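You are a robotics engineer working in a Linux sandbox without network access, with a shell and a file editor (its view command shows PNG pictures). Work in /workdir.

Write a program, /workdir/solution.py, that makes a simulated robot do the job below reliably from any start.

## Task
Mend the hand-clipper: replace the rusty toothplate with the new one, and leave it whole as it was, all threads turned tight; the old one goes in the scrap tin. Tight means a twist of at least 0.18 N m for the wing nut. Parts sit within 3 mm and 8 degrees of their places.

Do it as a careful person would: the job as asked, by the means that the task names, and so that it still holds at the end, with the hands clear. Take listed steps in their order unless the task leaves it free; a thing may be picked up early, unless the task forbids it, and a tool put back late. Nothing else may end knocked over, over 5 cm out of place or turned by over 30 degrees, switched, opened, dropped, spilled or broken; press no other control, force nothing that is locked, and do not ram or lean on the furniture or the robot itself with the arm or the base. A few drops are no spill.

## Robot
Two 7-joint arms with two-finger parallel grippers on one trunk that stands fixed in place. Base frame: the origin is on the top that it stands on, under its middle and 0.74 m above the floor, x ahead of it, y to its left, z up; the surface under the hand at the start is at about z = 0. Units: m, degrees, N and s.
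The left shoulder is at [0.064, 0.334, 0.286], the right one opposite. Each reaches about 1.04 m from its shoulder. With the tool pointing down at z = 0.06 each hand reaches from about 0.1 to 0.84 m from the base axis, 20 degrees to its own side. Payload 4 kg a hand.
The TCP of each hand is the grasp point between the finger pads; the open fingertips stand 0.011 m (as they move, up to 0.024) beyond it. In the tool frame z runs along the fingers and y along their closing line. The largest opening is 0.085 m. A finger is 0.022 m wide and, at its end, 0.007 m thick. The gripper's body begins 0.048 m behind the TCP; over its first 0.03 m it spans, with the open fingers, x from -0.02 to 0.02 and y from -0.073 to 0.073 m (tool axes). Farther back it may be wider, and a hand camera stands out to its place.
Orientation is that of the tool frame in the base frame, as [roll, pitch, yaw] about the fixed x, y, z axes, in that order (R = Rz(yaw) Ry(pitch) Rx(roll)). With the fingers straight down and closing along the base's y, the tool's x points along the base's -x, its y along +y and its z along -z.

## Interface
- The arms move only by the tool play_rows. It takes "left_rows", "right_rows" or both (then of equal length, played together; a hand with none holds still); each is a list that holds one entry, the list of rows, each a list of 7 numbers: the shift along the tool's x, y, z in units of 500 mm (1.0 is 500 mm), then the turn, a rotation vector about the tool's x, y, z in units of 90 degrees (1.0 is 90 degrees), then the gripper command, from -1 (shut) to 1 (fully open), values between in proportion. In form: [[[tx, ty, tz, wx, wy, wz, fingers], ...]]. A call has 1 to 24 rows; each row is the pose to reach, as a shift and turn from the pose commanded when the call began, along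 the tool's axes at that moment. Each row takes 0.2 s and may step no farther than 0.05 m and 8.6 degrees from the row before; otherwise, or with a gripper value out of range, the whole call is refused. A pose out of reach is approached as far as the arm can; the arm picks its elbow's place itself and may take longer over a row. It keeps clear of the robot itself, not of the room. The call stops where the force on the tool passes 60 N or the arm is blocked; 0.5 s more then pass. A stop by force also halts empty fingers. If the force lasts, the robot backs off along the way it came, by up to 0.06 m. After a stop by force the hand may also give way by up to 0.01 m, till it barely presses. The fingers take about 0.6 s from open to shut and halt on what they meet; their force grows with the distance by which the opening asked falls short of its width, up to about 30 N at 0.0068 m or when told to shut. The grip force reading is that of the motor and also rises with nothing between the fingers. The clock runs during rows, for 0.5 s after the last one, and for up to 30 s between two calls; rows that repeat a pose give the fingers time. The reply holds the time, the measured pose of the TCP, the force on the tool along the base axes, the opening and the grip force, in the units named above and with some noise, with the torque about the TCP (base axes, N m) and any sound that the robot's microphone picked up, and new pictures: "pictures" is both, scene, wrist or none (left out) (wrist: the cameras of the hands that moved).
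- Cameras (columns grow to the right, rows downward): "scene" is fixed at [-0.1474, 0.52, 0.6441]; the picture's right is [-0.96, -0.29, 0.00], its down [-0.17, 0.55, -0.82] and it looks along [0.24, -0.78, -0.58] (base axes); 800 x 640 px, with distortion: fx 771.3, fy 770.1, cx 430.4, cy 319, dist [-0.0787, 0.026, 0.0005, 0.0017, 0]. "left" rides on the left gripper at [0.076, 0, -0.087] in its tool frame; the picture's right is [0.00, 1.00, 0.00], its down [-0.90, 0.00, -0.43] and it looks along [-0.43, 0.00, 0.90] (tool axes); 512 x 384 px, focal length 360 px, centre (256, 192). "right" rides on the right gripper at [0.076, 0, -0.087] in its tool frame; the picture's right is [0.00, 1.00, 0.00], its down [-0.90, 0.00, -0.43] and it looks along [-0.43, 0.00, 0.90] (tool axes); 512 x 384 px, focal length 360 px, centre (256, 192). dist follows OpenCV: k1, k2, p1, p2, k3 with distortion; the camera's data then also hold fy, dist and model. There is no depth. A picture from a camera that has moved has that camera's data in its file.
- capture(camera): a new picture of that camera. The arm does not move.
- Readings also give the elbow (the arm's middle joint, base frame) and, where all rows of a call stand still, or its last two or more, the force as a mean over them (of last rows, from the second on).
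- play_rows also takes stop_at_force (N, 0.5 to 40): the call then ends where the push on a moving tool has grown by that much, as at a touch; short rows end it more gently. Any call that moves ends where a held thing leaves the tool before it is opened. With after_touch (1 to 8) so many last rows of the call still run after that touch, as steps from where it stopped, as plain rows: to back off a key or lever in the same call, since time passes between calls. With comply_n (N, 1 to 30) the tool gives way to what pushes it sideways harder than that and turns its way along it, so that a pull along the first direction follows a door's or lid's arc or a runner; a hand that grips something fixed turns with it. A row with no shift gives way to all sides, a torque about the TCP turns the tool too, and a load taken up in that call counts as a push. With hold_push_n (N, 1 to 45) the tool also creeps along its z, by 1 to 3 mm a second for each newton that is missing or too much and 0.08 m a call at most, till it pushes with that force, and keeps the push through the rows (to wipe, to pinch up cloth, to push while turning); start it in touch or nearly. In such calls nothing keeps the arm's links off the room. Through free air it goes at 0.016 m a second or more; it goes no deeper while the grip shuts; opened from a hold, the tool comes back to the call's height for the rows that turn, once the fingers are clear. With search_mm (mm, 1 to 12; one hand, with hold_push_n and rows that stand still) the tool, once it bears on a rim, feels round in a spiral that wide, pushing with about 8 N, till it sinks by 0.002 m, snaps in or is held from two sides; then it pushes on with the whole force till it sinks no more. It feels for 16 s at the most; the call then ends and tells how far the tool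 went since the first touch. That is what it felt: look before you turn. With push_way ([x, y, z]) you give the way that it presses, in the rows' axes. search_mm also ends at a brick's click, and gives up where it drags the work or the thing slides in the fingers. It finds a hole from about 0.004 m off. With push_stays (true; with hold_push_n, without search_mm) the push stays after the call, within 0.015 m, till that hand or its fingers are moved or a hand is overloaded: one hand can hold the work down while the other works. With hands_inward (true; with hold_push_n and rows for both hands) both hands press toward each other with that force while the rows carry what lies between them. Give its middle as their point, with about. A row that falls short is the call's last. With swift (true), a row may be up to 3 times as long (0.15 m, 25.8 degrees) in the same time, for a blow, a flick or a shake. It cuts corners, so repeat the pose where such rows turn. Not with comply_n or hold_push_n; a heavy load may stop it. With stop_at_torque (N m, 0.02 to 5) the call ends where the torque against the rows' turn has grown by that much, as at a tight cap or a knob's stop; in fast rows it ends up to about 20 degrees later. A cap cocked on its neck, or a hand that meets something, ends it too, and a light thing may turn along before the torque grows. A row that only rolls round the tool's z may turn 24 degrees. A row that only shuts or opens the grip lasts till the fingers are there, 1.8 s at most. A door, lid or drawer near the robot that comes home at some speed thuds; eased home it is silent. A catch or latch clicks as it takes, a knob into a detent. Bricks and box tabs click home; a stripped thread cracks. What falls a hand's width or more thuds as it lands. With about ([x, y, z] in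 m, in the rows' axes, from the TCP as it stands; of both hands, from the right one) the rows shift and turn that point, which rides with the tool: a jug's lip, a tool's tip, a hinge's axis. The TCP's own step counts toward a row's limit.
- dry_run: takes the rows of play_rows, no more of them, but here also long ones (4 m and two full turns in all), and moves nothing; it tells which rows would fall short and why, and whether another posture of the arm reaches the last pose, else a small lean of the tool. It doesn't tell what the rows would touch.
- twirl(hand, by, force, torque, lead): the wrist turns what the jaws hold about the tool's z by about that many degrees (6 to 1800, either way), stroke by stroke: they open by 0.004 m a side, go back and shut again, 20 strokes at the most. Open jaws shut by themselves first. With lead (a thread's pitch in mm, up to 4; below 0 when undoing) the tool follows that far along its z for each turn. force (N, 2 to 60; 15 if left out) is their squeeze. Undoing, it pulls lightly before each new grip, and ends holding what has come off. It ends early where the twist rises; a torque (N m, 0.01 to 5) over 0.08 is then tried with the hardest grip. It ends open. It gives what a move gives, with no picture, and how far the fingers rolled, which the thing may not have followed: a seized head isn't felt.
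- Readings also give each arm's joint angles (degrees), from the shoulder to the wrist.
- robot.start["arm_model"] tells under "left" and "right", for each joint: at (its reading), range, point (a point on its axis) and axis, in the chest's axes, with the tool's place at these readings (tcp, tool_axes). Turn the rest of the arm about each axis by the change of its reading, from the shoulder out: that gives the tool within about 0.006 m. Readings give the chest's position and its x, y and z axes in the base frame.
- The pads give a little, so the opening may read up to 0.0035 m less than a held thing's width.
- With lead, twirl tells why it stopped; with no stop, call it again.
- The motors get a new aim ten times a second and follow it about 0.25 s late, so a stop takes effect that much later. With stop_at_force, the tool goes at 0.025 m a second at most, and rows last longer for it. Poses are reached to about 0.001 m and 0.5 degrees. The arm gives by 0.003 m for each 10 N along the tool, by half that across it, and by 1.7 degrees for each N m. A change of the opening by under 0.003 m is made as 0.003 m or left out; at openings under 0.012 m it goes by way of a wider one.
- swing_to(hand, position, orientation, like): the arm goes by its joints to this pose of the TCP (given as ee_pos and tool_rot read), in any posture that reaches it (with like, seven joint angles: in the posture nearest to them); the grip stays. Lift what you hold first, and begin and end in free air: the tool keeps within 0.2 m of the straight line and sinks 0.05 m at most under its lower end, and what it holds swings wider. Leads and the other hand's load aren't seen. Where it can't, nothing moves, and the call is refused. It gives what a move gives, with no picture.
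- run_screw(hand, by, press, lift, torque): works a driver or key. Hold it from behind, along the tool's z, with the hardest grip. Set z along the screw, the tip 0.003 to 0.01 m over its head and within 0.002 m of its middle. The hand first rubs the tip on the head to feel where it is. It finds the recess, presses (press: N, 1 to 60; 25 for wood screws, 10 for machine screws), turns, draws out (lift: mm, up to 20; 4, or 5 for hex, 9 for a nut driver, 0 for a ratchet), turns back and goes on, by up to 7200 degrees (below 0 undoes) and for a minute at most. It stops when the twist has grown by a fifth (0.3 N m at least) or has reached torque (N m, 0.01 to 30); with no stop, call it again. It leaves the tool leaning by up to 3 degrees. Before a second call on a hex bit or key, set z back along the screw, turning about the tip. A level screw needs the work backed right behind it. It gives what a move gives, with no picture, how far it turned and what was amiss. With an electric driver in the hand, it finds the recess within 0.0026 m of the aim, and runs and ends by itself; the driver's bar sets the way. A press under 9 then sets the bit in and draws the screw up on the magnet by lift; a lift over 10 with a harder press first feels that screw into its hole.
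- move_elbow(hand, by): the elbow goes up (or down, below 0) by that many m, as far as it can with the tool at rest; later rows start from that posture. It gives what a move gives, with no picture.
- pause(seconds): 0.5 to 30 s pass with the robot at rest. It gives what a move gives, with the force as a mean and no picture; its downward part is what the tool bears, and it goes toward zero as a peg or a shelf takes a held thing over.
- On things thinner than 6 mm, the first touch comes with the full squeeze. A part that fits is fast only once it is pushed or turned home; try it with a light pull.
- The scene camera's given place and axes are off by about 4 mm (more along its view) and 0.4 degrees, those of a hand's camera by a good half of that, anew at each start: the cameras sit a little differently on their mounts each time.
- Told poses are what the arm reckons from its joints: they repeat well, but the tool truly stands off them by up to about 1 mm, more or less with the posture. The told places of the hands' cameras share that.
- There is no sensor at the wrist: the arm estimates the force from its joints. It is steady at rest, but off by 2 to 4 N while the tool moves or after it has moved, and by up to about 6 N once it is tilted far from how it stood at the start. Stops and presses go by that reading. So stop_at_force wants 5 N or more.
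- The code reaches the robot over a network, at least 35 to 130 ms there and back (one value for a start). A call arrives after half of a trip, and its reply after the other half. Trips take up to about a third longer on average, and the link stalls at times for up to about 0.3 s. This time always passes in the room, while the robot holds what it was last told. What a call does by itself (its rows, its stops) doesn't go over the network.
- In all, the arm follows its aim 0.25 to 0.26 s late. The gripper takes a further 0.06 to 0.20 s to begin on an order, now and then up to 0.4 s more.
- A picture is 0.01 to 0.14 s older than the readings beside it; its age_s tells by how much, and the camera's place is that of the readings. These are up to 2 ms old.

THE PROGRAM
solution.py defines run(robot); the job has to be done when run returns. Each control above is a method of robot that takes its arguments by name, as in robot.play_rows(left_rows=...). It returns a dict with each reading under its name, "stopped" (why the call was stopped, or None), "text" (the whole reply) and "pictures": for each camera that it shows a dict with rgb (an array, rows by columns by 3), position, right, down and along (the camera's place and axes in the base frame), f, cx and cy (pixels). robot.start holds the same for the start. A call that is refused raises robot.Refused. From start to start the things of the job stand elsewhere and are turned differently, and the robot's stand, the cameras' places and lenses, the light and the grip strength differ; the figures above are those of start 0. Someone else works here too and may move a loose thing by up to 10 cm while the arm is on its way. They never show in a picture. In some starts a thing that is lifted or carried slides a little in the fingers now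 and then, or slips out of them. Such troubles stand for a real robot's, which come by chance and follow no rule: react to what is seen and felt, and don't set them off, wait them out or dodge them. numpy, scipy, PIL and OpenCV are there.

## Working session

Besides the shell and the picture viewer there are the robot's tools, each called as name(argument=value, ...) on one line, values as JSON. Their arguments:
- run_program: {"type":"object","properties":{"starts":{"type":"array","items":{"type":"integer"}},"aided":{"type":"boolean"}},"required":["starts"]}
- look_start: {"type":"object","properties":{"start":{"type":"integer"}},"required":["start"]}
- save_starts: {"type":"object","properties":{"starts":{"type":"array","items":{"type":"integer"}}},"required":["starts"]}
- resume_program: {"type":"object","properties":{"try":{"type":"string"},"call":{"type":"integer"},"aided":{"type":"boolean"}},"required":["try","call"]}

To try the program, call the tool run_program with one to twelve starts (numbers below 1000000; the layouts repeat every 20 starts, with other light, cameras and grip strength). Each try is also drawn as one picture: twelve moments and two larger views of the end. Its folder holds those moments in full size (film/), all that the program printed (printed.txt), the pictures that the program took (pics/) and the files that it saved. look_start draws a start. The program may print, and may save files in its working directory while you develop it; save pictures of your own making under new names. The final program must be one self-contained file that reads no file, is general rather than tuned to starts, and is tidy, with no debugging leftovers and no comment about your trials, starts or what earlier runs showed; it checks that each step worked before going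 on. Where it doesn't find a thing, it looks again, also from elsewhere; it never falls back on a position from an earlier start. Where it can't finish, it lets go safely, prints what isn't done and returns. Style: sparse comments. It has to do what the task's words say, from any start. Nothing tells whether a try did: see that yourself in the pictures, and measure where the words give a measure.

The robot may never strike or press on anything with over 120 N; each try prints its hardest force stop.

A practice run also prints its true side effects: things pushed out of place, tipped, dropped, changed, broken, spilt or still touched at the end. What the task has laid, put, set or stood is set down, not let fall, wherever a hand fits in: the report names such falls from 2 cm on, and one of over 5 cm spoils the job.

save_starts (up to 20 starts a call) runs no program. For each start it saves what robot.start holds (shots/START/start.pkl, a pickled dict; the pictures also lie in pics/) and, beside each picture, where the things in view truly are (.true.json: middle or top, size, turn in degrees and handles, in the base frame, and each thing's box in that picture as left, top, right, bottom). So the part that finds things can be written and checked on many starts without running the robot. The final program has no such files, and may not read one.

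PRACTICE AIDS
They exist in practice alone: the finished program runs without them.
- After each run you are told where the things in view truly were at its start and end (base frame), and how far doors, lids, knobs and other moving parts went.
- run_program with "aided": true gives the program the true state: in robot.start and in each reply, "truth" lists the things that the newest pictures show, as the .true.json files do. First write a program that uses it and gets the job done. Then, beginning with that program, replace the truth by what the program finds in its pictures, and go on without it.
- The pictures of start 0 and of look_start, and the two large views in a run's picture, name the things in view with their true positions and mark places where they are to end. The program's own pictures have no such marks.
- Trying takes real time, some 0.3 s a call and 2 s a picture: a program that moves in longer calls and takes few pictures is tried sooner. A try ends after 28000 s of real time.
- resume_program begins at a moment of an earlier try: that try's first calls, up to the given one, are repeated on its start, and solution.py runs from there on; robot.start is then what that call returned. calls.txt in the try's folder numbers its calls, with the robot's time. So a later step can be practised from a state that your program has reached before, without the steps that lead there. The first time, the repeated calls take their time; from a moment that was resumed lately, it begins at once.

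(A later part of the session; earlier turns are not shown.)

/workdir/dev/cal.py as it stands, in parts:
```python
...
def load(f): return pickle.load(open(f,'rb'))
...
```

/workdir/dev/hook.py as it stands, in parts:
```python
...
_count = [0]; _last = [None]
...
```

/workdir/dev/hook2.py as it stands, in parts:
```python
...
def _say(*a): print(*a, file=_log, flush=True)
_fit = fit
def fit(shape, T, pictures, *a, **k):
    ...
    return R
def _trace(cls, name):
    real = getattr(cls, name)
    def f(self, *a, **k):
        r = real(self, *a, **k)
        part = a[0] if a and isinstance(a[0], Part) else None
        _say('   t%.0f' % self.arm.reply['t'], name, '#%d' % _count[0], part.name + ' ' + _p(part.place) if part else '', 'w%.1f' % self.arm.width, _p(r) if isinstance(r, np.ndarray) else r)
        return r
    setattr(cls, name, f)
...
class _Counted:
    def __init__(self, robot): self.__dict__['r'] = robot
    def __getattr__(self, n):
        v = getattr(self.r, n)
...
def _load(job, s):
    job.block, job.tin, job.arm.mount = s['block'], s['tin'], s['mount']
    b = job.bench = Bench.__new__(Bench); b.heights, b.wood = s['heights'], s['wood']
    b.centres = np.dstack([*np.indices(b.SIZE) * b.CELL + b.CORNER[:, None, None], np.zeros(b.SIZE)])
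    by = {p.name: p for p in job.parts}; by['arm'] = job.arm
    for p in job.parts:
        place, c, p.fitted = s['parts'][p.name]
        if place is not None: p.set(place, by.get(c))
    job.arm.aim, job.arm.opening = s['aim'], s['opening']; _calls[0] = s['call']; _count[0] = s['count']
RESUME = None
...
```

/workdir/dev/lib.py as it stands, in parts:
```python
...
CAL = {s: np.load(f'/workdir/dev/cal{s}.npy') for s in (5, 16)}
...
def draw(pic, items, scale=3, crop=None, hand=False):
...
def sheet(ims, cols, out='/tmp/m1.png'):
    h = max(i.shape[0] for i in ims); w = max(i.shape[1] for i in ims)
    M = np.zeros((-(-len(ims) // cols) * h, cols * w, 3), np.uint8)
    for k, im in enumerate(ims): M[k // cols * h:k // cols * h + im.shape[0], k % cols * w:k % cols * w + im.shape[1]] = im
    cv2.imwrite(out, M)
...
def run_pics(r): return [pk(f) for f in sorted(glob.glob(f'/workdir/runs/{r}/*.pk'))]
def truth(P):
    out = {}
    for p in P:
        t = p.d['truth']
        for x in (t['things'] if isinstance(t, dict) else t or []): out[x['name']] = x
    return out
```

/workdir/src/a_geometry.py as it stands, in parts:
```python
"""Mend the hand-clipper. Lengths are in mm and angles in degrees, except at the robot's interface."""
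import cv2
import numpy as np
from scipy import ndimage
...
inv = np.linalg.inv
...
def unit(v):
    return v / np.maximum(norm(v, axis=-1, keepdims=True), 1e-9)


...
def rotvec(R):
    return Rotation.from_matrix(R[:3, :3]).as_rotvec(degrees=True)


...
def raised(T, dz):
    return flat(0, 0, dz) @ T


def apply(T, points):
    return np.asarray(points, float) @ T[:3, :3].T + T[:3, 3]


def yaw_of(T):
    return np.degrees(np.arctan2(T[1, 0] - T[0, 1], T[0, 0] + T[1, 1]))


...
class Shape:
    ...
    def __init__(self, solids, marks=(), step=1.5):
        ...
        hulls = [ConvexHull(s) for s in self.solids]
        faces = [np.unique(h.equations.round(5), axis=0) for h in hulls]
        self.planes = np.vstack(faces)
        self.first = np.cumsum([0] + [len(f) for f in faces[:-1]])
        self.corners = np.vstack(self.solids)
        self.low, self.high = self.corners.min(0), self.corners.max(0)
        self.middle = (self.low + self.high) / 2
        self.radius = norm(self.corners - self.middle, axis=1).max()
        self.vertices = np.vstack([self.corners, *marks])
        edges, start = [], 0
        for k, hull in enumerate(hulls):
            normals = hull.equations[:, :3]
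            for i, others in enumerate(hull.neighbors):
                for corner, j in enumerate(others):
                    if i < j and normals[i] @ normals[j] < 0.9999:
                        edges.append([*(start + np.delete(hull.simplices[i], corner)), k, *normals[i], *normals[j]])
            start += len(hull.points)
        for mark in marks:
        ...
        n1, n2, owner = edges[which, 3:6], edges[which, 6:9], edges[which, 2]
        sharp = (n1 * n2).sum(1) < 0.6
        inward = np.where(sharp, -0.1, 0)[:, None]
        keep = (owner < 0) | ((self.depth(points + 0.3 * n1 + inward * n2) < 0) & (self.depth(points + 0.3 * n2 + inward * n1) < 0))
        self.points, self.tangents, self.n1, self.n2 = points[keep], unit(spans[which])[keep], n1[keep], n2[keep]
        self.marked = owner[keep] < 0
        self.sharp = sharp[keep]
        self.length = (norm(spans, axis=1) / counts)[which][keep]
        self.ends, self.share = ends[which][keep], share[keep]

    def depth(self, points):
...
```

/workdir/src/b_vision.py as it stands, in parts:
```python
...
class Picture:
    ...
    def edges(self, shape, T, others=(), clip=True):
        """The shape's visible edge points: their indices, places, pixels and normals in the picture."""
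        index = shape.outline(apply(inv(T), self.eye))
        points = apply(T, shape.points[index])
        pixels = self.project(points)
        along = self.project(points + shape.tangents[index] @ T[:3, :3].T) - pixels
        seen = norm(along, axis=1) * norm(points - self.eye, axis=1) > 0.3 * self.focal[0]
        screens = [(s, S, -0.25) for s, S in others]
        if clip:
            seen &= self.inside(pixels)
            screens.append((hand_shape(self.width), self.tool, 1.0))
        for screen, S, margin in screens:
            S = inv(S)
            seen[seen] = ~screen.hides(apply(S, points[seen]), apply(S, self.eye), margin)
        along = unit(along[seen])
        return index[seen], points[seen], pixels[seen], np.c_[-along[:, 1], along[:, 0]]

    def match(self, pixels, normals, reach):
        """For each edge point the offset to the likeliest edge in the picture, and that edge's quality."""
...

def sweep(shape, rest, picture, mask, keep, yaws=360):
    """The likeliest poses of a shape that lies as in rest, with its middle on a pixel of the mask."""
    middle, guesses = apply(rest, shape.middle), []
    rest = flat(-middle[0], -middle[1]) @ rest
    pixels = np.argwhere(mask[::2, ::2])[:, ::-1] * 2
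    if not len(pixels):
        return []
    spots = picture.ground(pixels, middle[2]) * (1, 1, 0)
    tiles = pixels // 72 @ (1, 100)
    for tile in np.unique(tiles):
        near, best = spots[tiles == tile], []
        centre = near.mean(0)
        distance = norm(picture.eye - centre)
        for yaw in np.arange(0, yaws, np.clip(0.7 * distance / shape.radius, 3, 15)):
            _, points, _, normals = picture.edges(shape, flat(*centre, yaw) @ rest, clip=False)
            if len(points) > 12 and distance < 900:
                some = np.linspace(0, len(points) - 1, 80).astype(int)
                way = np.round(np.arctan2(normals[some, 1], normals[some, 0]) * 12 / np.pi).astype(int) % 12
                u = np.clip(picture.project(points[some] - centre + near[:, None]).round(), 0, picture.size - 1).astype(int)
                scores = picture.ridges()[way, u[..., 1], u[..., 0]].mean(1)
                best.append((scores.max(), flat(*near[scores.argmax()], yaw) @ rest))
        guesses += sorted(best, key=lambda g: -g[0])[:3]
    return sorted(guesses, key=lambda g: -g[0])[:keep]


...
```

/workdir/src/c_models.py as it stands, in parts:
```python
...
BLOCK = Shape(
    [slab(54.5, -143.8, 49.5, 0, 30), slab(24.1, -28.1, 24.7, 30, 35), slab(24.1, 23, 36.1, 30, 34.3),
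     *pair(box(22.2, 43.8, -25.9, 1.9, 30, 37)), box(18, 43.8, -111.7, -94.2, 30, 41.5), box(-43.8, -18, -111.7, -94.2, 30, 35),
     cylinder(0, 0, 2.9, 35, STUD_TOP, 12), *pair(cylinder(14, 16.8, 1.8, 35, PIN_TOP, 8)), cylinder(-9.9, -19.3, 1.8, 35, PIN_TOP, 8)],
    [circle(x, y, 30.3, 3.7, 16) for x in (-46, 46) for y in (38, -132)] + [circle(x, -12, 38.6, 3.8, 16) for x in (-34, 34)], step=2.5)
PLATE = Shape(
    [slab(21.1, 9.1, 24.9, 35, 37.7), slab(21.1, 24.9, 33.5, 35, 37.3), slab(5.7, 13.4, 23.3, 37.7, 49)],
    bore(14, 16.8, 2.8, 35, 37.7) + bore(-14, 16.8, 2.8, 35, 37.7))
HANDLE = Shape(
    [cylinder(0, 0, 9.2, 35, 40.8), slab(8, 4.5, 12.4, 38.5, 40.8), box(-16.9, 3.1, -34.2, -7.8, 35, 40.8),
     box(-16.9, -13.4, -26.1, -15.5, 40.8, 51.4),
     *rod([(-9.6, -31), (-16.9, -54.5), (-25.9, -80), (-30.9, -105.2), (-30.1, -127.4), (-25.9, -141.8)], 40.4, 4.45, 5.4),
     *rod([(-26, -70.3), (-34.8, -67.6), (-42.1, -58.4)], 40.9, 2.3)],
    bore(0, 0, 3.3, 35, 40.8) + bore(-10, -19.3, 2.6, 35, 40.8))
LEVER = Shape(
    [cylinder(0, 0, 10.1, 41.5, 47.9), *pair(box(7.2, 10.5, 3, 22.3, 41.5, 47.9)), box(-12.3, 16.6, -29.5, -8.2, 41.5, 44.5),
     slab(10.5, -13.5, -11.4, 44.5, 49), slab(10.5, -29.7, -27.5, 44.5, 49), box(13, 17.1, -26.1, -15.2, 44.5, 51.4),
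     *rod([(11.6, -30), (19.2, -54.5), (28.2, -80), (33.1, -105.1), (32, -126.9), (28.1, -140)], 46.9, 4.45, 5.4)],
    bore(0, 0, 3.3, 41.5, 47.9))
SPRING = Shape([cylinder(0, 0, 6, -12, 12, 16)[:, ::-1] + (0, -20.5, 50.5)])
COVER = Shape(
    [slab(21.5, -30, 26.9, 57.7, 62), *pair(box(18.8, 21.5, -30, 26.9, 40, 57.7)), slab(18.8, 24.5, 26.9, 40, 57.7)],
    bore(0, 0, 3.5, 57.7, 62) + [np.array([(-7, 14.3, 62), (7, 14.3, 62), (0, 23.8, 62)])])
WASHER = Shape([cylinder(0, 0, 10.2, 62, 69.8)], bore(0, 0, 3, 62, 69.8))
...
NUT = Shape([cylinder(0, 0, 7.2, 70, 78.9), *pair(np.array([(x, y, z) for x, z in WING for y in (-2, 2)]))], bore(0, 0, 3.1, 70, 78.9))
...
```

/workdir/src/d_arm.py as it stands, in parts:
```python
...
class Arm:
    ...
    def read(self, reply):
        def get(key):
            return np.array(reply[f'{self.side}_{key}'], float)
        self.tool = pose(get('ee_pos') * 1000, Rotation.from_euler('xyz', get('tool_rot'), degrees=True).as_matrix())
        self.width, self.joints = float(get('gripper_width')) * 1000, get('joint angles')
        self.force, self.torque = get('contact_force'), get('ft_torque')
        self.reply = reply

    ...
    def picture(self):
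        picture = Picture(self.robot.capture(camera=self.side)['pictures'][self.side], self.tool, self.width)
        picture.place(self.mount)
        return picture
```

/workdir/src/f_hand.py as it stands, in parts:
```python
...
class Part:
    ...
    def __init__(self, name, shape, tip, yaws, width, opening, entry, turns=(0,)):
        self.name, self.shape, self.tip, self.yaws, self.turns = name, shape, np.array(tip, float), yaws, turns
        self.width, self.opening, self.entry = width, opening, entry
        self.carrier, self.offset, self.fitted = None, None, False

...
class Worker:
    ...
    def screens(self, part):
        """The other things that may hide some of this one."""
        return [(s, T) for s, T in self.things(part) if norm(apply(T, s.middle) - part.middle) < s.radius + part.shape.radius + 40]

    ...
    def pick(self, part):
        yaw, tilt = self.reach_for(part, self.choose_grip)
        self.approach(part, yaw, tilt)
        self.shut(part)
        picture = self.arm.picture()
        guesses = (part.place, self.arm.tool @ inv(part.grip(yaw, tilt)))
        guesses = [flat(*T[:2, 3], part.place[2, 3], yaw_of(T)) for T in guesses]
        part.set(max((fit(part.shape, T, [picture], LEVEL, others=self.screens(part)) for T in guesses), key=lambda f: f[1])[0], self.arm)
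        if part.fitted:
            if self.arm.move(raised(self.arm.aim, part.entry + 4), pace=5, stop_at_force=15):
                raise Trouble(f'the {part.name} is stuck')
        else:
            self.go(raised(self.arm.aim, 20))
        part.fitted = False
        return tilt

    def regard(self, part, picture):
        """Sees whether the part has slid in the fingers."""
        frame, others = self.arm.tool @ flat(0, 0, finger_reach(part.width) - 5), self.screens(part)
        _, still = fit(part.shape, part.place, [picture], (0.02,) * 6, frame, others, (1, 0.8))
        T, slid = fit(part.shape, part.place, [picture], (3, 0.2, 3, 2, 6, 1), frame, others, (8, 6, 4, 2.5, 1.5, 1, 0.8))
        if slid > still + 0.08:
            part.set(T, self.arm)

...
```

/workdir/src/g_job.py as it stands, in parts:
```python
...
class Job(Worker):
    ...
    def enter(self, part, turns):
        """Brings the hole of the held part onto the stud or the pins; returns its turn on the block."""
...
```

```bash
cd /workdir; cat runs/013_start5/log.txt | grep -v "^      play {} " | cut -c1-190 | head -150
```

```text
0 find the things
   t36 find_clipper #7  w85.1 True
   t36 find_tin #7  w85.1 True
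   t59 find_tin #11  w85.1 True
   t59 search #11 new toothplate (123.2 -153.8 -35.0 y-30.7 t0.0) w85.1 True
   done call 41 cpu 16
   block (240.3 -164.4 0.0 y-0.0 t0.0) mount [0.86 3.1  2.3 ] [-0.11  0.11 -0.14]
1 unscrew the wing nut
   t59 window #11  w85.1 -0.013030512807012954
   t72 spot #12 wing nut (240.3 -164.3 0.0 y-0.2 t0.0) w85.1 True
      play {'stop_at_force': 8} None at [ 239.8 -164.    97.2] goal [ 240.3  -164.27   97.13] F [ 1.5 -2.2  1.2] tq [0.21 0.21 0.08] q7 89.3 []
   t80 shut #12 wing nut (240.3 -164.3 0.0 y-0.2 t0.0) w14.1 None
   t90 shut #12 wing nut (240.3 -164.3 0.0 y-0.2 t0.0) w14.1 None
   t99 shut #12 wing nut (240.3 -164.3 0.0 y-0.2 t0.0) w14.1 None
   t109 shut #12 wing nut (240.3 -164.3 0.0 y-0.2 t0.0) w14.1 None
   t119 shut #12 wing nut (240.3 -164.3 0.0 y-0.2 t0.0) w14.1 None
   t130 shut #12 wing nut (240.3 -164.3 0.0 y-0.2 t0.0) w14.1 None
   t140 shut #12 wing nut (240.3 -164.3 0.0 y-0.2 t0.0) w14.1 None
   t150 shut #12 wing nut (240.3 -164.3 0.0 y-0.2 t0.0) w14.1 None
   t159 shut #12 wing nut (240.3 -164.3 0.0 y-0.2 t0.0) w14.1 None
   t170 shut #12 wing nut (240.3 -164.3 0.0 y-0.2 t0.0) w14.1 None
   t180 shut #12 wing nut (240.3 -164.3 0.0 y-0.2 t0.0) w14.1 None
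   t190 shut #12 wing nut (240.3 -164.3 0.0 y-0.2 t0.0) w14.1 None
   t200 shut #12 wing nut (240.3 -164.3 0.0 y-0.2 t0.0) w14.1 None
   t205 parking #12 wing nut (239.9 -163.8 19.1 y179.8 t0.4) w14.1 (236.0 -56.0 -70.0 y179.8 t0.0)
      fit regard 013 NUT score 0.46 d [-0.   -0.01 -0.  ] [ 0.  0. -0.]
      fit regard 013 NUT score 0.59 d [ 0.22 -0.2  -0.79] [ 0.34  1.04 -0.04]
      play {'stop_at_force': 5} touch at [236.6 -56.6  27.5] goal [236.73 -56.36  22.91] F [-0.9 -2.8  0.6] tq [ 0.5  -0.19  0.06] q7 -32.1 []
   t212 set_down #13 wing nut (236.0 -56.0 -70.0 y179.8 t0.0) w44.8 None
   t212 spot #14 wing nut (236.3 -56.1 -70.0 y-0.7 t0.0) w44.8 True
   done call 134 cpu 1
2 take off the washer
   t214 spot #15 washer (240.0 -164.4 0.0 y-2.5 t0.0) w85.1 True
      play {'stop_at_force': 8} None at [ 240.4 -164.    87.6] goal [ 240.04 -164.37   87.87] F [-0.1 -1.5 -1.1] tq [0.08 0.   0.09] q7 -44.4 []
   t218 shut #15 washer (240.0 -164.4 0.0 y-2.5 t0.0) w19.9 None
      fit pick 016 WASHER score 0.64 d [-0.15  0.73 -0.  ] [-0.  -0.  -0.8]
      fit pick 016 WASHER score 0.63 d [-0.09 -0.07 -0.  ] [ 0.   -0.   -0.58]
      play {'stop_at_force': 15} None at [ 240.2 -164.2  108.3] goal [ 240.04 -164.37  107.87] F [-0.1 -0.9 -0.5] tq [ 0.18  0.02 -0.05] q7 -45.4 []
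   t220 pick #16 washer (239.8 -163.8 20.7 y-3.3 t0.0) w19.9 0
   t220 parking #16 washer (239.8 -163.8 20.7 y-3.3 t0.0) w19.9 (140.0 -212.0 -62.0 y-3.3 t0.0)
      fit regard 017 WASHER score 0.51 d [-0.  0.  0.] [ 0. -0.  0.]
      fit regard 017 WASHER score 0.65 d [-1.59  0.09 -1.87] [ 0.27  0.16 -0.05]
      play {'stop_at_force': 5} touch at [ 141.4 -212.    25.9] goal [ 141.89 -212.42   22.48] F [-0.2 -2.2  2. ] tq [ 0.35 -0.07 -0.04] q7 -54.7 []
   t228 set_down #17 washer (140.0 -212.0 -62.0 y-3.3 t0.0) w33.6 None
   t228 spot #18 washer (140.9 -211.6 -62.0 y-3.1 t0.0) w33.6 True
   done call 151 cpu 0
3 take off the head cover
   t232 spot #19 head cover (240.4 -164.5 0.0 y-0.1 t0.0) w85.1 True
      play {'stop_at_force': 8} None at [ 240.  -163.9   71.6] goal [ 240.44 -164.45   72.39] F [-0.1 -1.2 -1.2] tq [0.11 0.06 0.06] q7 28.4 []
   t239 shut #19 head cover (240.4 -164.5 0.0 y-0.1 t0.0) w42.8 None
      fit pick 020 COVER score 0.66 d [ 0.42  0.78 -0.  ] [-0.    0.   -0.21]
      fit pick 020 COVER score 0.66 d [ 0.14  1.28 -0.  ] [-0.    0.   -0.29]
      play {'stop_at_force': 15} None at [ 240.1 -164.3   96.2] goal [ 240.44 -164.45   96.69] F [ 0.2 -1.9  0.7] tq [ 0.24  0.04 -0.02] q7 27.6 []
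   t241 pick #20 head cover (240.4 -163.3 23.7 y-0.3 t0.0) w42.8 0
   t241 parking #20 head cover (240.4 -163.3 23.7 y-0.3 t0.0) w42.8 (356.0 -162.5 -40.0 y-0.3 t0.0)
      fit regard 021 COVER score 0.55 d [-0.01  0.01  0.01] [ 0.  0. -0.]
      fit regard 021 COVER score 0.57 d [-0.22  0.06  0.16] [0.12 0.45 0.12]
      play {'stop_at_force': 5} touch at [ 355.8 -163.6   33. ] goal [ 355.75 -163.48   27.5 ] F [-1.6 -2.1  0.6] tq [ 0.32 -0.14  0.  ] q7 39.0 []
   t249 set_down #21 head cover (356.0 -162.5 -40.0 y-0.3 t0.0) w57.2 None
   t249 spot #22 head cover (356.2 -162.8 -40.0 y-0.0 t0.0) w57.2 True
   done call 172 cpu 1
4 take off the finger lever
   t256 spot #23 finger lever (240.4 -164.8 0.0 y0.1 t0.0) w85.1 True
      play {'stop_at_force': 8} None at [ 257.8 -212.5   67.5] goal [ 257.67 -212.78   67.54] F [ 0.1 -0.8 -1.5] tq [0.02 0.02 0.11] q7 -144.4 []
   t262 shut #23 finger lever (240.4 -164.8 0.0 y0.1 t0.0) w9.7 None
      fit pick 024 LEVER score 0.49 d [ 0.79 -0.29 -0.  ] [-0.   -0.   -0.43]
      fit pick 024 LEVER score 0.52 d [ 0.66 -0.79 -0.  ] [-0.   -0.    0.19]
      play {'stop_at_force': 15} None at [ 257.2 -212.8  108.3] goal [ 257.67 -212.78  108.04] F [-1.2 -2.7 -2.5] tq [ 0.28 -0.19 -0.02] q7 -146.5 []
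   t265 pick #24 finger lever (240.4 -165.4 40.8 y0.4 t0.0) w9.7 0
   t265 parking #24 finger lever (240.4 -165.4 40.8 y0.4 t0.0) w9.7 (307.0 39.4 -41.5 y0.4 t0.0)
      fit regard 025 LEVER score 0.29 d [ 0.01  0.01 -0.01] [-0.   -0.   -0.01]
      fit regard 025 LEVER score 0.63 d [ 0.12 -0.07 -3.9 ] [ 2.29 -1.37 -0.02]
      play {'stop_at_force': 5} touch at [324.7  -6.8  31.8] goal [324.37  -6.67  26.37] F [-1.1  0.5  2. ] tq [-0.09 -0.21 -0.08] q7 -106.8 []
   t273 set_down #25 finger lever (307.0 39.4 -41.5 y0.4 t0.0) w19.6 None
   t273 spot #26 finger lever (307.5 39.5 -41.5 y0.2 t0.0) w19.6 True
   done call 193 cpu 1
5 take off the thumb handle
   t276 spot #27 thumb handle (239.7 -164.9 0.0 y-0.3 t0.0) w85.1 True
      play {'stop_at_force': 8} None at [ 225.1 -211.7   60.5] goal [ 224.99 -211.85   61.14] F [-0.7 -1.4  1.4] tq [ 0.15 -0.06  0.11] q7 -115.0 []
   t282 shut #27 thumb handle (239.7 -164.9 0.0 y-0.3 t0.0) w9.7 None
      fit pick 028 HANDLE score 0.52 d [-0.54  0.29 -0.  ] [-0.    0.   -0.11]
      fit pick 028 HANDLE score 0.51 d [-0.08  0.25 -0.  ] [-0.    0.   -0.25]
      play {'stop_at_force': 15} None at [ 225.  -211.4  108.2] goal [ 224.99 -211.85  108.14] F [-2.1 -0.6 -2.1] tq [ 0.06 -0.46  0.13] q7 -117.1 []
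   t285 pick #28 thumb handle (239.6 -164.1 47.4 y-0.4 t0.1) w9.7 0
   t285 parking #28 thumb handle (239.6 -164.1 47.4 y-0.4 t0.1) w9.7 (409.8 105.2 -35.0 y-0.4 t0.0)
      fit regard 029 HANDLE score 0.45 d [ 0.04 -0.01 -0.  ] [ 0.   -0.   -0.01]
      fit regard 029 HANDLE score 0.62 d [ 0.02 -0.66 -1.54] [-1.44 -0.36  0.37]
      play {'stop_at_force': 5} touch at [394.9  57.8  26.1] goal [395.08  58.11  21.35] F [-0.8 -2.6 -0.8] tq [ 0.26 -0.14  0.04] q7 -70.1 []
   t294 set_down #29 thumb handle (409.8 105.2 -35.0 y-0.4 t0.0) w19.6 None
   t294 spot #30 thumb handle (409.2 104.9 -35.0 y-0.7 t0.0) w19.6 True
   done call 213 cpu 1
6 put the rusty toothplate in the tin
   t298 spot #31 rusty toothplate (240.0 -164.6 0.0 y0.1 t0.0) w85.1 True
      play {'stop_at_force': 8} None at [ 239.8 -146.    65.6] goal [ 239.93 -146.19   65.15] F [-0.2 -2.3 -0.1] tq [ 0.33 -0.05  0.11] q7 -122.7 []
   t305 shut #31 rusty toothplate (240.0 -164.6 0.0 y0.1 t0.0) w12.0 None
      fit pick 032 PLATE score 0.28 d [ 0.09 -0.03 -0.  ] [-0.  -0.  -0.7]
      fit pick 032 PLATE score 0.32 d [-0.03  0.31 -0.  ] [ 0.   -0.   -1.05]
      play {'stop_at_force': 15} None at [ 240.5 -147.    75.3] goal [ 239.93 -146.19   75.15] F [-0.8 -2.3 -2.5] tq [ 0.28  0.02 -0.12] q7 -123.3 []
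   t306 pick #32 rusty toothplate (240.4 -165.0 9.7 y-0.9 t0.1) w12.0 0
   t310 find_tin #33  w12.0 True
      fit regard 034 PLATE score 0.24 d [-0.  0. -0.] [0. 0. 0.]
      fit regard 034 PLATE score 0.32 d [-0.06 -0.52  0.27] [-3.76  0.4   0.05]
      play {'stop_at_force': 5} touch at [220.6 104.7  34.9] goal [220.69 105.55  29.69] F [-1.5 -2.1  0.7] tq [ 0.27 -0.2   0.09] q7 -82.4 []
   t317 set_down #34 rusty toothplate (220.7 87.5 -30.8 y-1.0 t0.2) w23.6 None
   done call 236 cpu 2
7 put on the new toothplate
   t319 spot #36 new toothplate (123.0 -154.4 -35.0 y-30.7 t0.0) w85.1 True
      play {'stop_at_force': 8} None at [ 132.1 -138.3   29.1] goal [ 132.39 -138.56   30.15] F [-1.2 -1.2  0.2] tq [ 0.17 -0.2   0.11] q7 -104.1 []
   t325 shut #36 new toothplate (123.0 -154.4 -35.0 y-30.7 t0.0) w12.0 None
      fit pick 037 PLATE score 0.45 d [-0.05  0.09 -0.  ] [-0.    0.   -0.12]
      fit pick 037 PLATE score 0.44 d [ 0.36  0.21 -0.  ] [-0.    0.   -0.12]
   t326 pick #37 new toothplate (123.8 -154.6 -15.3 y-30.9 t0.0) w12.0 0
      fit sight 038 BLOCK score 0.61 d [-0.04 -0.46 -0.  ] [-0.    0.    0.09]
      fit regard 038 PLATE score 0.48 d [ 0.  0. -0.] [ 0. -0. -0.]
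      fit regard 038 PLATE score 0.53 d [0.19 1.   0.77] [ 0.49 -0.12  0.21]
      fit sight 039 BLOCK score 0.60 d [-0.06  0.14 -0.  ] [-0.   -0.    0.01]
      fit regard 039 PLATE score 0.46 d [ 0.  0. -0.] [ 0. -0. -0.]
      fit regard 039 PLATE score 0.54 d [-0.37  2.03  1.61] [ 3.27  0.45 -0.17]
      play {'stop_at_force': 5} touch at [ 240.  -146.2   71.4] goal [ 240.08 -146.56   62.7 ] F [-2.2 -0.3  0.7] tq [ 0.02 -0.25  0.13] q7 -120.1 []
      fit sight 040 BLOCK score 0.60 d [ 0.06 -0.03 -0.  ] [-0.    0.   -0.01]
      fit regard 040 PLATE score 0.51 d [ 0. -0. -0.] [ 0. -0. -0.]
      fit regard 040 PLATE score 0.48 d [ 0.18 -0.72  0.4 ] [-1.9  -0.56  0.11]
      fit sight 041 BLOCK score 0.60 d [-0.08 -0.28 -0.  ] [-0.   -0.   -0.02]
      fit regard 041 PLATE score 0.47 d [ 0.  0. -0.] [-0. -0. -0.]
      fit regard 041 PLATE score 0.50 d [-0.41  1.2   4.37] [-3.93  0.46 -0.15]
      play {'stop_at_force': 5} touch at [ 240.4 -146.9   71.3] goal [ 240.08 -146.87   62.7 ] F [-0.9 -2.2  1.6] tq [ 0.22 -0.06  0.05] q7 -120.7 []
      fit sight 042 BLOCK score 0.59 d [-0.1   0.32 -0.  ] [-0.    0.    0.06]
      fit regard 042 PLATE score 0.49 d [-0.01 -0.    0.  ] [0. 0. 0.]
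      fit regard 042 PLATE score 0.54 d [-0.25 -0.48 -0.31] [-0.42  0.48 -0.06]
      fit sight 043 BLOCK score 0.58 d [ 0.06 -0.13 -0.  ] [-0.   -0.   -0.05]
      fit regard 043 PLATE score 0.40 d [-0.   -0.01  0.01] [ 0. -0. -0.]
      fit regard 043 PLATE score 0.51 d [-0.03  1.14  4.29] [-3.36  0.15 -0.  ]
      play {'stop_at_force': 5} touch at [ 240.4 -149.8   69.8] goal [ 240.01 -148.22   59.37] F [-0.6 -1.4  1. ] tq [ 0.23  0.03 -0.05] q7 -124.0 []
      fit sight 044 BLOCK score 0.60 d [ 0.24  0.12 -0.  ] [-0. -0.  0.]
      fit regard 044 PLATE score 0.38 d [ 0.  0. -0.] [-0. -0. -0.]
      fit regard 044 PLATE score 0.48 d [ 0.03 -0.45 -3.77] [ 4.7  -0.8  -0.43]
      fit sight 045 BLOCK score 0.57 d [-0.11 -0.04 -0.  ] [-0.   -0.    0.01]
      fit regard 045 PLATE score 0.35 d [-0. -0.  0.] [-0.  0.  0.]
      fit regard 045 PLATE score 0.53 d [-0.47  1.38  2.17] [1.04 2.03 0.54]
      play {'stop_at_force': 5} touch at [ 240.  -148.1   69.8] goal [ 240.11 -148.38   59.24] F [-0.3 -1.8  0.6] tq [0.28 0.   0.06] q7 -119.2 []
      fit sight 046 BLOCK score 0.61 d [-0.25 -0.39  0.  ] [ 0.    0.   -0.02]
      fit regard 046 PLATE score 0.24 d [-0.   -0.01  0.  ] [ 0. -0. -0.]
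      fit regard 046 PLATE score 0.46 d [ 0.43 -1.3  -4.98] [ 4.86 -3.64 -0.44]
      fit sight 047 BLOCK score 0.59 d [ 0.18  0.23 -0.  ] [-0.   -0.    0.03]
      fit regard 047 PLATE score 0.43 d [-0. -0.  0.] [0. 0. 0.]
      fit regard 047 PLATE score 0.53 d [ 0.53 -0.36  1.18] [-1.65  1.76  1.1 ]
      play {'stop_at_force': 5} touch at [ 241.8 -144.9   69.6] goal [ 241.32 -144.25   61.95] F [-0.1 -0.4  1.4] tq [ 0.06  0.05 -0.09] q7 -113.0 []
      fit sight 048 BLOCK score 0.57 d [ 0.11  0.14 -0.  ] [-0.   -0.    0.04]
      fit regard 048 PLATE score 0.43 d [-0.    0.01 -0.01] [-0.  0.  0.]
      fit regard 048 PLATE score 0.56 d [-0.13  1.11  0.14] [ 1.18  0.14 -0.11]
```

```bash
cd /workdir; cat > /tmp/a.py <<'E'
exec(open('/workdir/dev/lib.py').read())
print(CAL[5][:3]*1000,np.degrees(CAL[5][3:]))
P=run_pics('013_start5')
names={'wing nut':NUT,'washer':WASHER,'head cover':COVER,'finger lever':LEVER,'thumb handle':HANDLE,'new toothplate':PLATE,'rusty toothplate':PLATE}
ims=[]
for k,n in((17,'washer'),(24,'finger lever'),(25,'finger lever'),(37,'new toothplate'),(39,'new toothplate'),(40,'new toothplate')):
    p=P[k-1]; st=p.d['state']; ims.append(draw(p,[(names[n],st['parts'][n][0]),(BLOCK,st['block'])],2.2,(230,210)))
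sheet(ims,3)
E
python /tmp/a.py
```

```text
[0.79 2.61 2.13] [-0.17  0.12 -0.15]
```

View /tmp/m1.png

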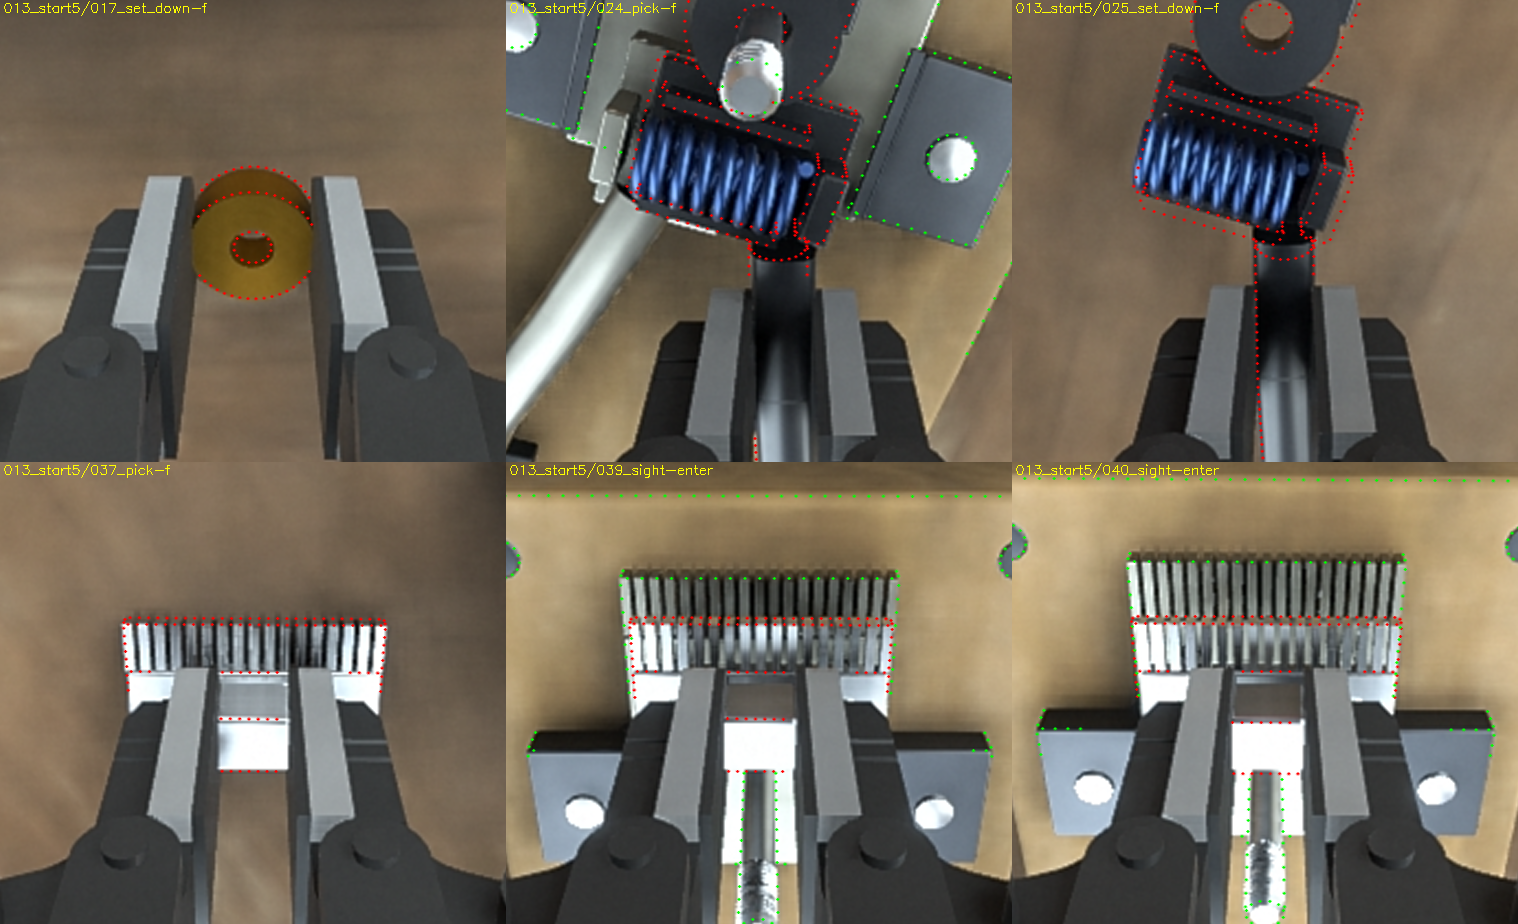

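```bash
cd /workdir; cat >> dev/lib.py <<'E'
NAMES={'wing nut':NUT,'washer':WASHER,'head cover':COVER,'finger lever':LEVER,'thumb handle':HANDLE,'new toothplate':PLATE,'rusty toothplate':PLATE,'spring':SPRING}
def compare(P):
    for p in P:
        st=p.d['state']; tr=truth([p])
        for n,(T,c,f) in st['parts'].items():
            t=tr.get(n.replace('washer','brass washer'))
            if t and T is not None and c=='arm':
                X=apply(T,NAMES[n].corners); print(p.name[-22:],n,'est',apply(T,NAMES[n].middle).round(1),round(yaw_of(T),1),'true',np.array(t['centre'])*1000,t['yaw'],'tilt',t['tilt'],'z',np.array(t['foot_top_z'])*1000,X[:,2].min().round(1))
E
cat > /tmp/a.py <<'E'
exec(open('/workdir/dev/lib.py').read())
P=run_pics('013_start5'); compare(P[:42]); print(truth([P[23]]).keys()); print(truth([P[22]])['finger lever'],LEVER.middle,HANDLE.middle,truth([P[26]])['thumb handle'])
E
python /tmp/a.py
```

```text
_start5/013_set_down-f wing nut est [236.5 -55.8  33.9] 179.8 true [237. -56.  34.] 180.0 tilt 0 z [24. 44.] 24.5
_start5/017_set_down-f washer est [ 139.9 -211.4   28.7] -3.3 true [ 140. -212.   29.] 0.0 tilt 0 z [25. 33.] 24.8
_start5/021_set_down-f head cover est [ 355.9 -164.1   35. ] -0.4 true [ 356. -165.   35.] 0.0 tilt 1 z [24. 47.] 24.0
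_start5/025_set_down-f finger lever est [320.2 -19.9  30.3] 0.3 true [319. -19.  24.] 0.0 tilt 2 z [17. 32.] 24.8
_start5/029_set_down-f thumb handle est [391.7  41.   32.7] -0.4 true [392.  42.  33.] 0.0 tilt 0 z [24. 41.] 24.5
3_start5/033_scrap-run rusty toothplate est [218.1 108.7 121.2] -0.9 true [218. 109. 121.] 0.0 tilt 0 z [114. 128.] 114.2
_start5/034_set_down-f rusty toothplate est [221.  108.8  36.6] -0.8 true [220. 110.  37.] 0.0 tilt 0 z [29. 44.] 29.6
start5/038_sight-enter new toothplate est [ 240.8 -142.9   62.4] -0.2 true [ 241. -142.   63.] 0.0 tilt 0 z [55. 70.] 55.3
start5/039_sight-enter new toothplate est [ 240.5 -143.8   51. ] -0.2 true [ 240. -143.   51.] 0.0 tilt 0 z [44. 59.] 43.9
start5/040_sight-enter new toothplate est [ 240.2 -143.4   55.8] 0.1 true [ 240. -145.   53.] 0.0 tilt 4 z [45. 62.] 48.7
start5/041_sight-enter new toothplate est [ 240.6 -144.    51. ] -0.0 true [ 241. -145.   48.] 0.0 tilt 3 z [40. 56.] 44.0
start5/042_sight-enter new toothplate est [ 240.5 -143.6   56.1] 0.2 true [ 241. -145.   54.] 0.0 tilt 3 z [46. 62.] 49.0
dict_keys(['new toothplate', 'thumb handle', 'finger lever', 'coil spring', 'head cover', 'brass washer', 'wing nut', 'rusty toothplate', 'scrap tin', 'clipper leaflet'])
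{'name': 'finger lever', 'centre': [0.253, -0.224, 0.047], 'size': [0.051, 0.162, 0.01], 'yaw': 0.0, 'tilt': 0, 'foot_top_z': [0.041, 0.052]} [ 12.62 -59.48  46.9 ] [-17.35 -65.32  43.2 ] {'name': 'thumb handle', 'centre': [0.222, -0.229, 0.043], 'size': [0.054, 0.154, 0.017], 'yaw': 0.0, 'tilt': 0, 'foot_top_z': [0.035, 0.052]}
```

```bash
cd /workdir; python - <<'E'
s=open('src/a_geometry.py').read()
s=s.replace("import cv2\n","import copy\n\nimport cv2\n")
s=s.replace("        self.ends, self.share = ends[which][keep], share[keep]\n","        self.bias = np.zeros(len(self.points))\n")
s=s.replace("        self.vertices = np.vstack([self.corners, *marks])\n","        vertices = np.vstack([self.corners, *marks])\n").replace("self.vertices","vertices")
open('src/a_geometry.py','w').write(s)
s=open('src/b_vision.py').read()
s=s.replace("""        along = unit(along[seen])
        return index[seen], points[seen], pixels[seen], np.c_[-along[:, 1], along[:, 0]]
""","""        index, normals = index[seen], unit(along[seen])[:, ::-1] * (-1, 1)
        return index, points[seen], pixels[seen] + normals * shape.bias[index, None], normals
""")
s=s.replace('''def sweep(''','''def imprint(shape, T, picture, others):
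    """A copy of the shape with the edges just as this picture shows them."""
    index, _, pixels, normals = picture.edges(shape, T, others)
    seen = copy.copy(shape)
    seen.bias, seen.length = shape.bias.copy(), 0.15 * shape.length
    if len(index):
        offsets, quality = picture.match(pixels, normals, 1)
        good = (np.abs(offsets) < 1.5) & (quality > 0.3)
        seen.bias[index[good]], seen.length[index[good]] = offsets[good], (shape.length[index] * quality)[good]
    return seen


def sweep(''')
open('src/b_vision.py','w').write(s)
s=open('src/f_hand.py').read()
s=s.replace("self.carrier, self.offset, self.fitted = None, None, False","self.carrier, self.offset, self.fitted, self.held = None, None, False, shape")
s=s.replace("""key=lambda f: f[1])[0], self.arm)
""","""key=lambda f: f[1])[0], self.arm)
        part.held = imprint(part.shape, part.place, picture, self.screens(part))
""")
s=s.replace("""        _, still = fit(part.shape, part.place, [picture], (0.02,) * 6, frame, others, (1, 0.8))
        T, slid = fit(part.shape, part.place, [picture], (3, 0.2, 3, 2, 6, 1), frame, others, (8, 6, 4, 2.5, 1.5, 1, 0.8))
        if slid > still + 0.08:
""","""        _, still = fit(part.held, part.place, [picture], (0.05,) * 6, frame, others, (1, 0.8))
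        slack = (0.5, 0.1, 2, 0.5, 2, 0.3)
        T, slid = max((fit(part.held, raised(part.place, -drop), [picture], slack, frame, others) for drop in (-2, 0, 2, 4, 6, 8)), key=lambda f: f[1])
        if slid > still + 0.15:
""")
open('src/f_hand.py','w').write(s)
s=open('dev/hook2.py').read()
i=s.index("_fit = fit"); j=s.index("def _trace")
s=s[:i]+'''_fit = fit; _fits = []
def fit(shape, T, pictures, *a, **k):
    R = _fit(shape, T, pictures, *a, **k); _fits.append(R); del _fits[:-40]
    if _sys._getframe(1).f_code.co_name == 'sight': _say('      block', '%.2f' % R[1], (R[0] - T)[:2, 3], '%.2f' % (yaw_of(R[0]) - yaw_of(T)))
    return R
_regard = Job.regard
def _regard1(self, part, picture):
    T = part.place; del _fits[:]; r = _regard(self, part, picture); best = max(_fits[1:], key=lambda f: f[1]); D = inv(self.arm.tool)
    tip = apply(inv(T), apply(self.arm.tool, (0, 0, 20)))
    tr = [t for t in (_last[0] or []) if t['name'].endswith(part.name)]
    _say('      regard #%d' % _count[0], part.name, 'still %.2f slid %.2f' % (_fits[0][1], best[1]), 'd', apply(D @ best[0], tip) - (0, 0, 20), rotvec(D @ best[0] @ inv(T) @ self.arm.tool), 'SLID' if not np.allclose(T, part.place) else '',
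         *(['true-est', np.round(np.array(tr[0]['centre']) * 1000 - part.middle, 1), 'tilt', tr[0]['tilt']] if tr else []))
    return r
Job.regard = _regard1
'''+s[j:]
open('dev/hook2.py','w').write(s)
E
python - <<'E'
import pickle
d=pickle.load(open('/workdir/runs/013_start5/040_sight-enter.pk','rb')); print(type(d['truth']))
E
dev/build.sh runs/013_start5/state06.sv; sed -n '234,238p' runs/013_start5/calls.txt | cut -c1-150
```

```text
<class 'list'>
234 316.1 s play_rows
235 316.9 s play_rows
236 316.9 s capture
237 318.9 s play_rows
238 318.9 s captureresume at call 236
```

```bash
cd /workdir; python - <<'E'
s=open('dev/hook2.py').read()
s=s.replace("def __init__(self, robot): self.__dict__['r'] = robot","def __init__(self, robot):\n        self.r = robot; self.start = robot.start if 'left_ee_pos' in robot.start and not RESUME else robot.pause(seconds=0.5)")
s=s.replace("_calls[0] = s['call'];","_calls[0] = s['call'] + 1;")
open('dev/hook2.py','w').write(s)
E
dev/build.sh runs/013_start5/state06.sv
```

```text
resume at call 236
```

resume_program(try="013_start5", call=236, aided=true)

```text
start 5: the program ran to its end; ended at 426 s after 123 calls; force stops 0; side effects: none; picture: runs/014_start5/film.png
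truly, at the start (base frame, m): new toothplate middle [0.134, -0.136, 0.007], turned -31.0 degrees; thumb handle middle [0.222, -0.229, 0.044], turned 0.0 degrees; finger lever middle [0.253, -0.224, 0.047], turned 0.0 degrees; head cover middle [0.24, -0.166, 0.051], turned 0.0 degrees; brass washer middle [0.24, -0.165, 0.066], turned 0.0 degrees; wing nut middle [0.24, -0.165, 0.079], turned 0.0 degrees; rusty toothplate middle [0.24, -0.143, 0.042], turned 0.0 degrees; scrap tin top [0.221, 0.109, 0.004], turned 144.0 degrees; clipper leaflet middle [0.524, -0.203, 0.133], turned -94.0 degrees
truly, at the end (base frame, m): new toothplate middle [0.24, -0.143, 0.042], turned 0.0 degrees; thumb handle middle [0.222, -0.229, 0.043], turned 1.0 degrees; finger lever middle [0.252, -0.224, 0.047], turned 0.0 degrees; head cover middle [0.241, -0.166, 0.051], turned 0.0 degrees; brass washer middle [0.141, -0.212, 0.004], turned 0.0 degrees; rusty toothplate middle [0.221, 0.108, 0.011], turned 0.0 degrees; clipper leaflet middle [0.524, -0.203, 0.133], turned -94.0 degrees; scrap tin middle [0.221, 0.109, 0.012], turned 144.0 degrees
FAILED 11 put on the washer Trouble('there is no room for the hand') call 358
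```

```bash
cd /workdir; cat runs/014_start5/log.txt | cut -c1-190 | head -90
```

```text
7 put on the new toothplate
   t320 spot #36 new toothplate (123.5 -154.1 -35.0 y-30.8 t0.0) w85.1 True
      play {'stop_at_force': 8} None at [ 132.9 -137.4   29.8] goal [ 132.87 -138.29   30.15] F [-1.6 -1.7  1.3] tq [ 0.12 -0.31  0.02] q7 -104.1 []
   t329 shut #36 new toothplate (123.5 -154.1 -35.0 y-30.8 t0.0) w12.0 None
   t330 pick #37 new toothplate (123.3 -154.8 -15.5 y-30.9 t0.1) w12.0 0
      block 0.63 [-0.19 -0.59] 0.07
      regard #38 new toothplate still 0.46 slid 0.55 d [-0.05 -0.14  0.09] [ 0.64 -0.12 -0.09]  true-est [-0.1  0.2 -0.3] tilt 0
      block 0.59 [0.13 0.18] 0.00
      regard #39 new toothplate still 0.38 slid 0.52 d [ 0.92  0.02 -1.78] [-0.02  2.25 -0.03]  true-est [-0.4  0.4  0.2] tilt 0
      play {'stop_at_force': 5} None at [ 240.  -144.9   65.5] goal [ 239.8  -145.18   65.4 ] F [ 1.5 -1.5 -0.5] tq [0.2  0.24 0.01] q7 -124.1 []
   t339 enter #39 new toothplate (240.3 -164.6 0.1 y0.1 t0.1) w12.0 0
      play {'stop_at_force': 7} None at [ 239.8 -144.7   68.7] goal [ 239.8  -145.18   68.4 ] F [ 0.4  0.3 -1.9] tq [-0.03  0.05  0.05] q7 -124.3 []
      play {'stop_at_force': 5} touch at [ 239.9 -145.    65.4] goal [ 239.8  -145.18   63.4 ] F [ 1.  -0.5  0.7] tq [0.08 0.24 0.07] q7 -124.2 []
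   t344 spot #42 new toothplate (240.1 -164.6 -0.0 y0.4 t0.0) w85.1 True
   done call 270 cpu 1
8 put on the thumb handle
   t346 spot #43 thumb handle (409.7 104.9 -35.0 y-0.7 t0.0) w85.1 True
      play {'stop_at_force': 8} None at [395.4  57.7  26.2] goal [394.57  58.09  26.14] F [-1.6 -1.9  1.1] tq [ 0.24 -0.17 -0.02] q7 -72.4 []
   t354 shut #43 thumb handle (409.7 104.9 -35.0 y-0.7 t0.0) w9.7 None
   t355 pick #44 thumb handle (409.6 104.6 -14.0 y-1.0 t0.1) w9.7 0
      block 0.81 [-0.38 -0.03] -0.04
      regard #45 thumb handle still 0.47 slid 0.53 d [ 0.27 -0.18 -0.66] [ 0.03 -1.11 -0.16]  true-est [0.2 2.  1. ] tilt 0
      block 0.81 [ 0.24 -0.01] -0.01
      regard #46 thumb handle still 0.48 slid 0.54 d [ 0.1  -0.07  1.  ] [0.13 0.88 0.3 ]  true-est [0.3 1.6 0.8] tilt 0
      play {'stop_at_force': 5} None at [ 225.9 -211.5   96.6] goal [ 225.93 -211.31   96.8 ] F [ 1.  -0.5  1. ] tq [0.12 0.24 0.04] q7 -120.1 []
   t367 enter #46 thumb handle (240.1 -165.1 35.8 y0.2 t0.2) w9.7 0
      play {'stop_at_force': 7} None at [ 226.3 -210.8   63.4] goal [ 225.93 -211.31   63.8 ] F [-3.  -2.9 -0.9] tq [ 0.28 -0.45 -0.05] q7 -118.9 []
      play {'stop_at_force': 5} touch at [ 225.9 -211.5   60.3] goal [ 225.93 -211.31   58.8 ] F [-0.4 -1.3  1.9] tq [ 0.2  -0.1  -0.06] q7 -119.0 []
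   t374 spot #49 thumb handle (240.0 -164.8 -0.0 y0.2 t0.0) w85.1 True
   done call 302 cpu 1
9 put on the finger lever
   t376 spot #50 finger lever (307.5 39.5 -41.5 y0.2 t0.0) w85.1 True
      play {'stop_at_force': 8} None at [325.2  -8.4  25.7] goal [324.92  -8.41  26.04] F [ 0.3 -3.5  0.2] tq [0.43 0.03 0.05] q7 -114.3 []
   t381 shut #50 finger lever (307.5 39.5 -41.5 y0.2 t0.0) w9.7 None
   t382 pick #51 finger lever (307.7 39.6 -21.3 y0.4 t0.0) w9.7 0
      block 0.78 [0.37 0.02] 0.06
      regard #52 finger lever still 0.62 slid 0.70 d [-0.16  0.21  0.13] [-0.2  -0.26  0.15]  true-est [-0.1  0.6 -0.5] tilt 0
      block 0.80 [-0.26 -0.14] -0.03
      regard #53 finger lever still 0.68 slid 0.69 d [-0.09 -0.14 -0.01] [-0.06  0.02  0.05]  true-est [-0.8  0.3 -0.3] tilt 0
      play {'stop_at_force': 5} None at [ 256.5 -213.4   96.5] goal [ 257.17 -213.21   96.7 ] F [ 0.3 -0.9  0.1] tq [0.2  0.02 0.06] q7 -148.8 []
   t396 enter #53 finger lever (239.5 -165.1 29.4 y0.4 t0.2) w9.7 0
      play {'stop_at_force': 7} None at [ 256.7 -213.7   70. ] goal [ 257.17 -213.21   70.2 ] F [-1.2 -1.3 -1.6] tq [ 0.12 -0.06  0.03] q7 -147.9 []
      play {'stop_at_force': 5} touch at [ 256.5 -213.5   67.5] goal [ 257.17 -213.21   65.2 ] F [-0.3 -2.   0.7] tq [0.18 0.02 0.07] q7 -147.7 []
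   t403 spot #56 finger lever (239.5 -165.3 -0.0 y0.2 t0.0) w84.7 True
   done call 332 cpu 1
10 put on the head cover
   t404 spot #57 head cover (356.1 -163.2 -40.0 y0.0 t0.0) w84.7 True
      play {'stop_at_force': 8} None at [ 355.4 -163.2   32.5] goal [ 356.11 -163.25   32.39] F [ 0.2 -1.   0.4] tq [0.28 0.   0.12] q7 -119.8 []
   t410 shut #57 head cover (356.1 -163.2 -40.0 y0.0 t0.0) w42.8 None
   t411 pick #58 head cover (356.6 -163.8 -20.1 y-0.1 t0.1) w42.8 0
      block 0.65 [0.11 0.38] 0.02
      regard #59 head cover still 0.63 slid 0.75 d [-0.01 -0.02  0.61] [-0.05 -0.23 -0.02]  true-est [ 0.   0.1 -0.1] tilt 0
      block 0.65 [ 0.05 -0.12] -0.01
      regard #60 head cover still 0.74 slid 0.76 d [-0.15  0.06  0.29] [ 0.03 -0.04  0.02]  true-est [-0.5  0.2  0.4] tilt 0
      play {'stop_at_force': 5} None at [ 239.8 -164.1   85.8] goal [ 239.91 -163.99   85.9 ] F [ 1.3 -2.4 -1. ] tq [0.31 0.25 0.09] q7 -129.4 []
   t419 enter #60 head cover (240.4 -164.9 13.2 y-0.1 t0.1) w42.8 0
      play {'stop_at_force': 7} None at [ 240.  -163.7   75.5] goal [ 239.91 -163.99   75.6 ] F [ 0.6 -2.6 -2.7] tq [0.23 0.07 0.06] q7 -128.9 []
      play {'stop_at_force': 5} touch at [ 240.2 -164.1   72.2] goal [ 239.91 -163.99   70.6 ] F [-3.2  0.1  2.1] tq [-0.01 -0.39 -0.05] q7 -128.8 []
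   t425 spot #63 head cover (240.6 -164.7 -0.0 y0.1 t0.0) w85.1 True
   done call 358 cpu 1
11 put on the washer
Traceback (most recent call last):
  File "solution.py", line 1184, in run
    try: job.attempt(name, step) if hasattr(job, 'attempt') else step()
                                                                 ~~~~^^
  File "solution.py", line 1079, in <lambda>
    yield f'put on the {part.name}', lambda: self.put_on(part)
                                             ~~~~~~~~~~~^^^^^^
  File "solution.py", line 1053, in put_on
    while self.pick(part):
          ~~~~~~~~~^^^^^^
  File "solution.py", line 1141, in f
    r = real(self, *a, **k)
  File "solution.py", line 879, in pick
    yaw, tilt = self.reach_for(part, self.choose_grip)
                ~~~~~~~~~~~~~~^^^^^^^^^^^^^^^^^^^^^^^^
  File "solution.py", line 866, in reach_for
    self.hover(part.place @ part.grip(*grip), 45, 85)
    ~~~~~~~~~~^^^^^^^^^^^^^^^^^^^^^^^^^^^^^^^^^^^^^^^
  File "solution.py", line 734, in hover
    raise Trouble('there is no room for the hand')
<run_path>.Trouble: there is no room for the hand
```

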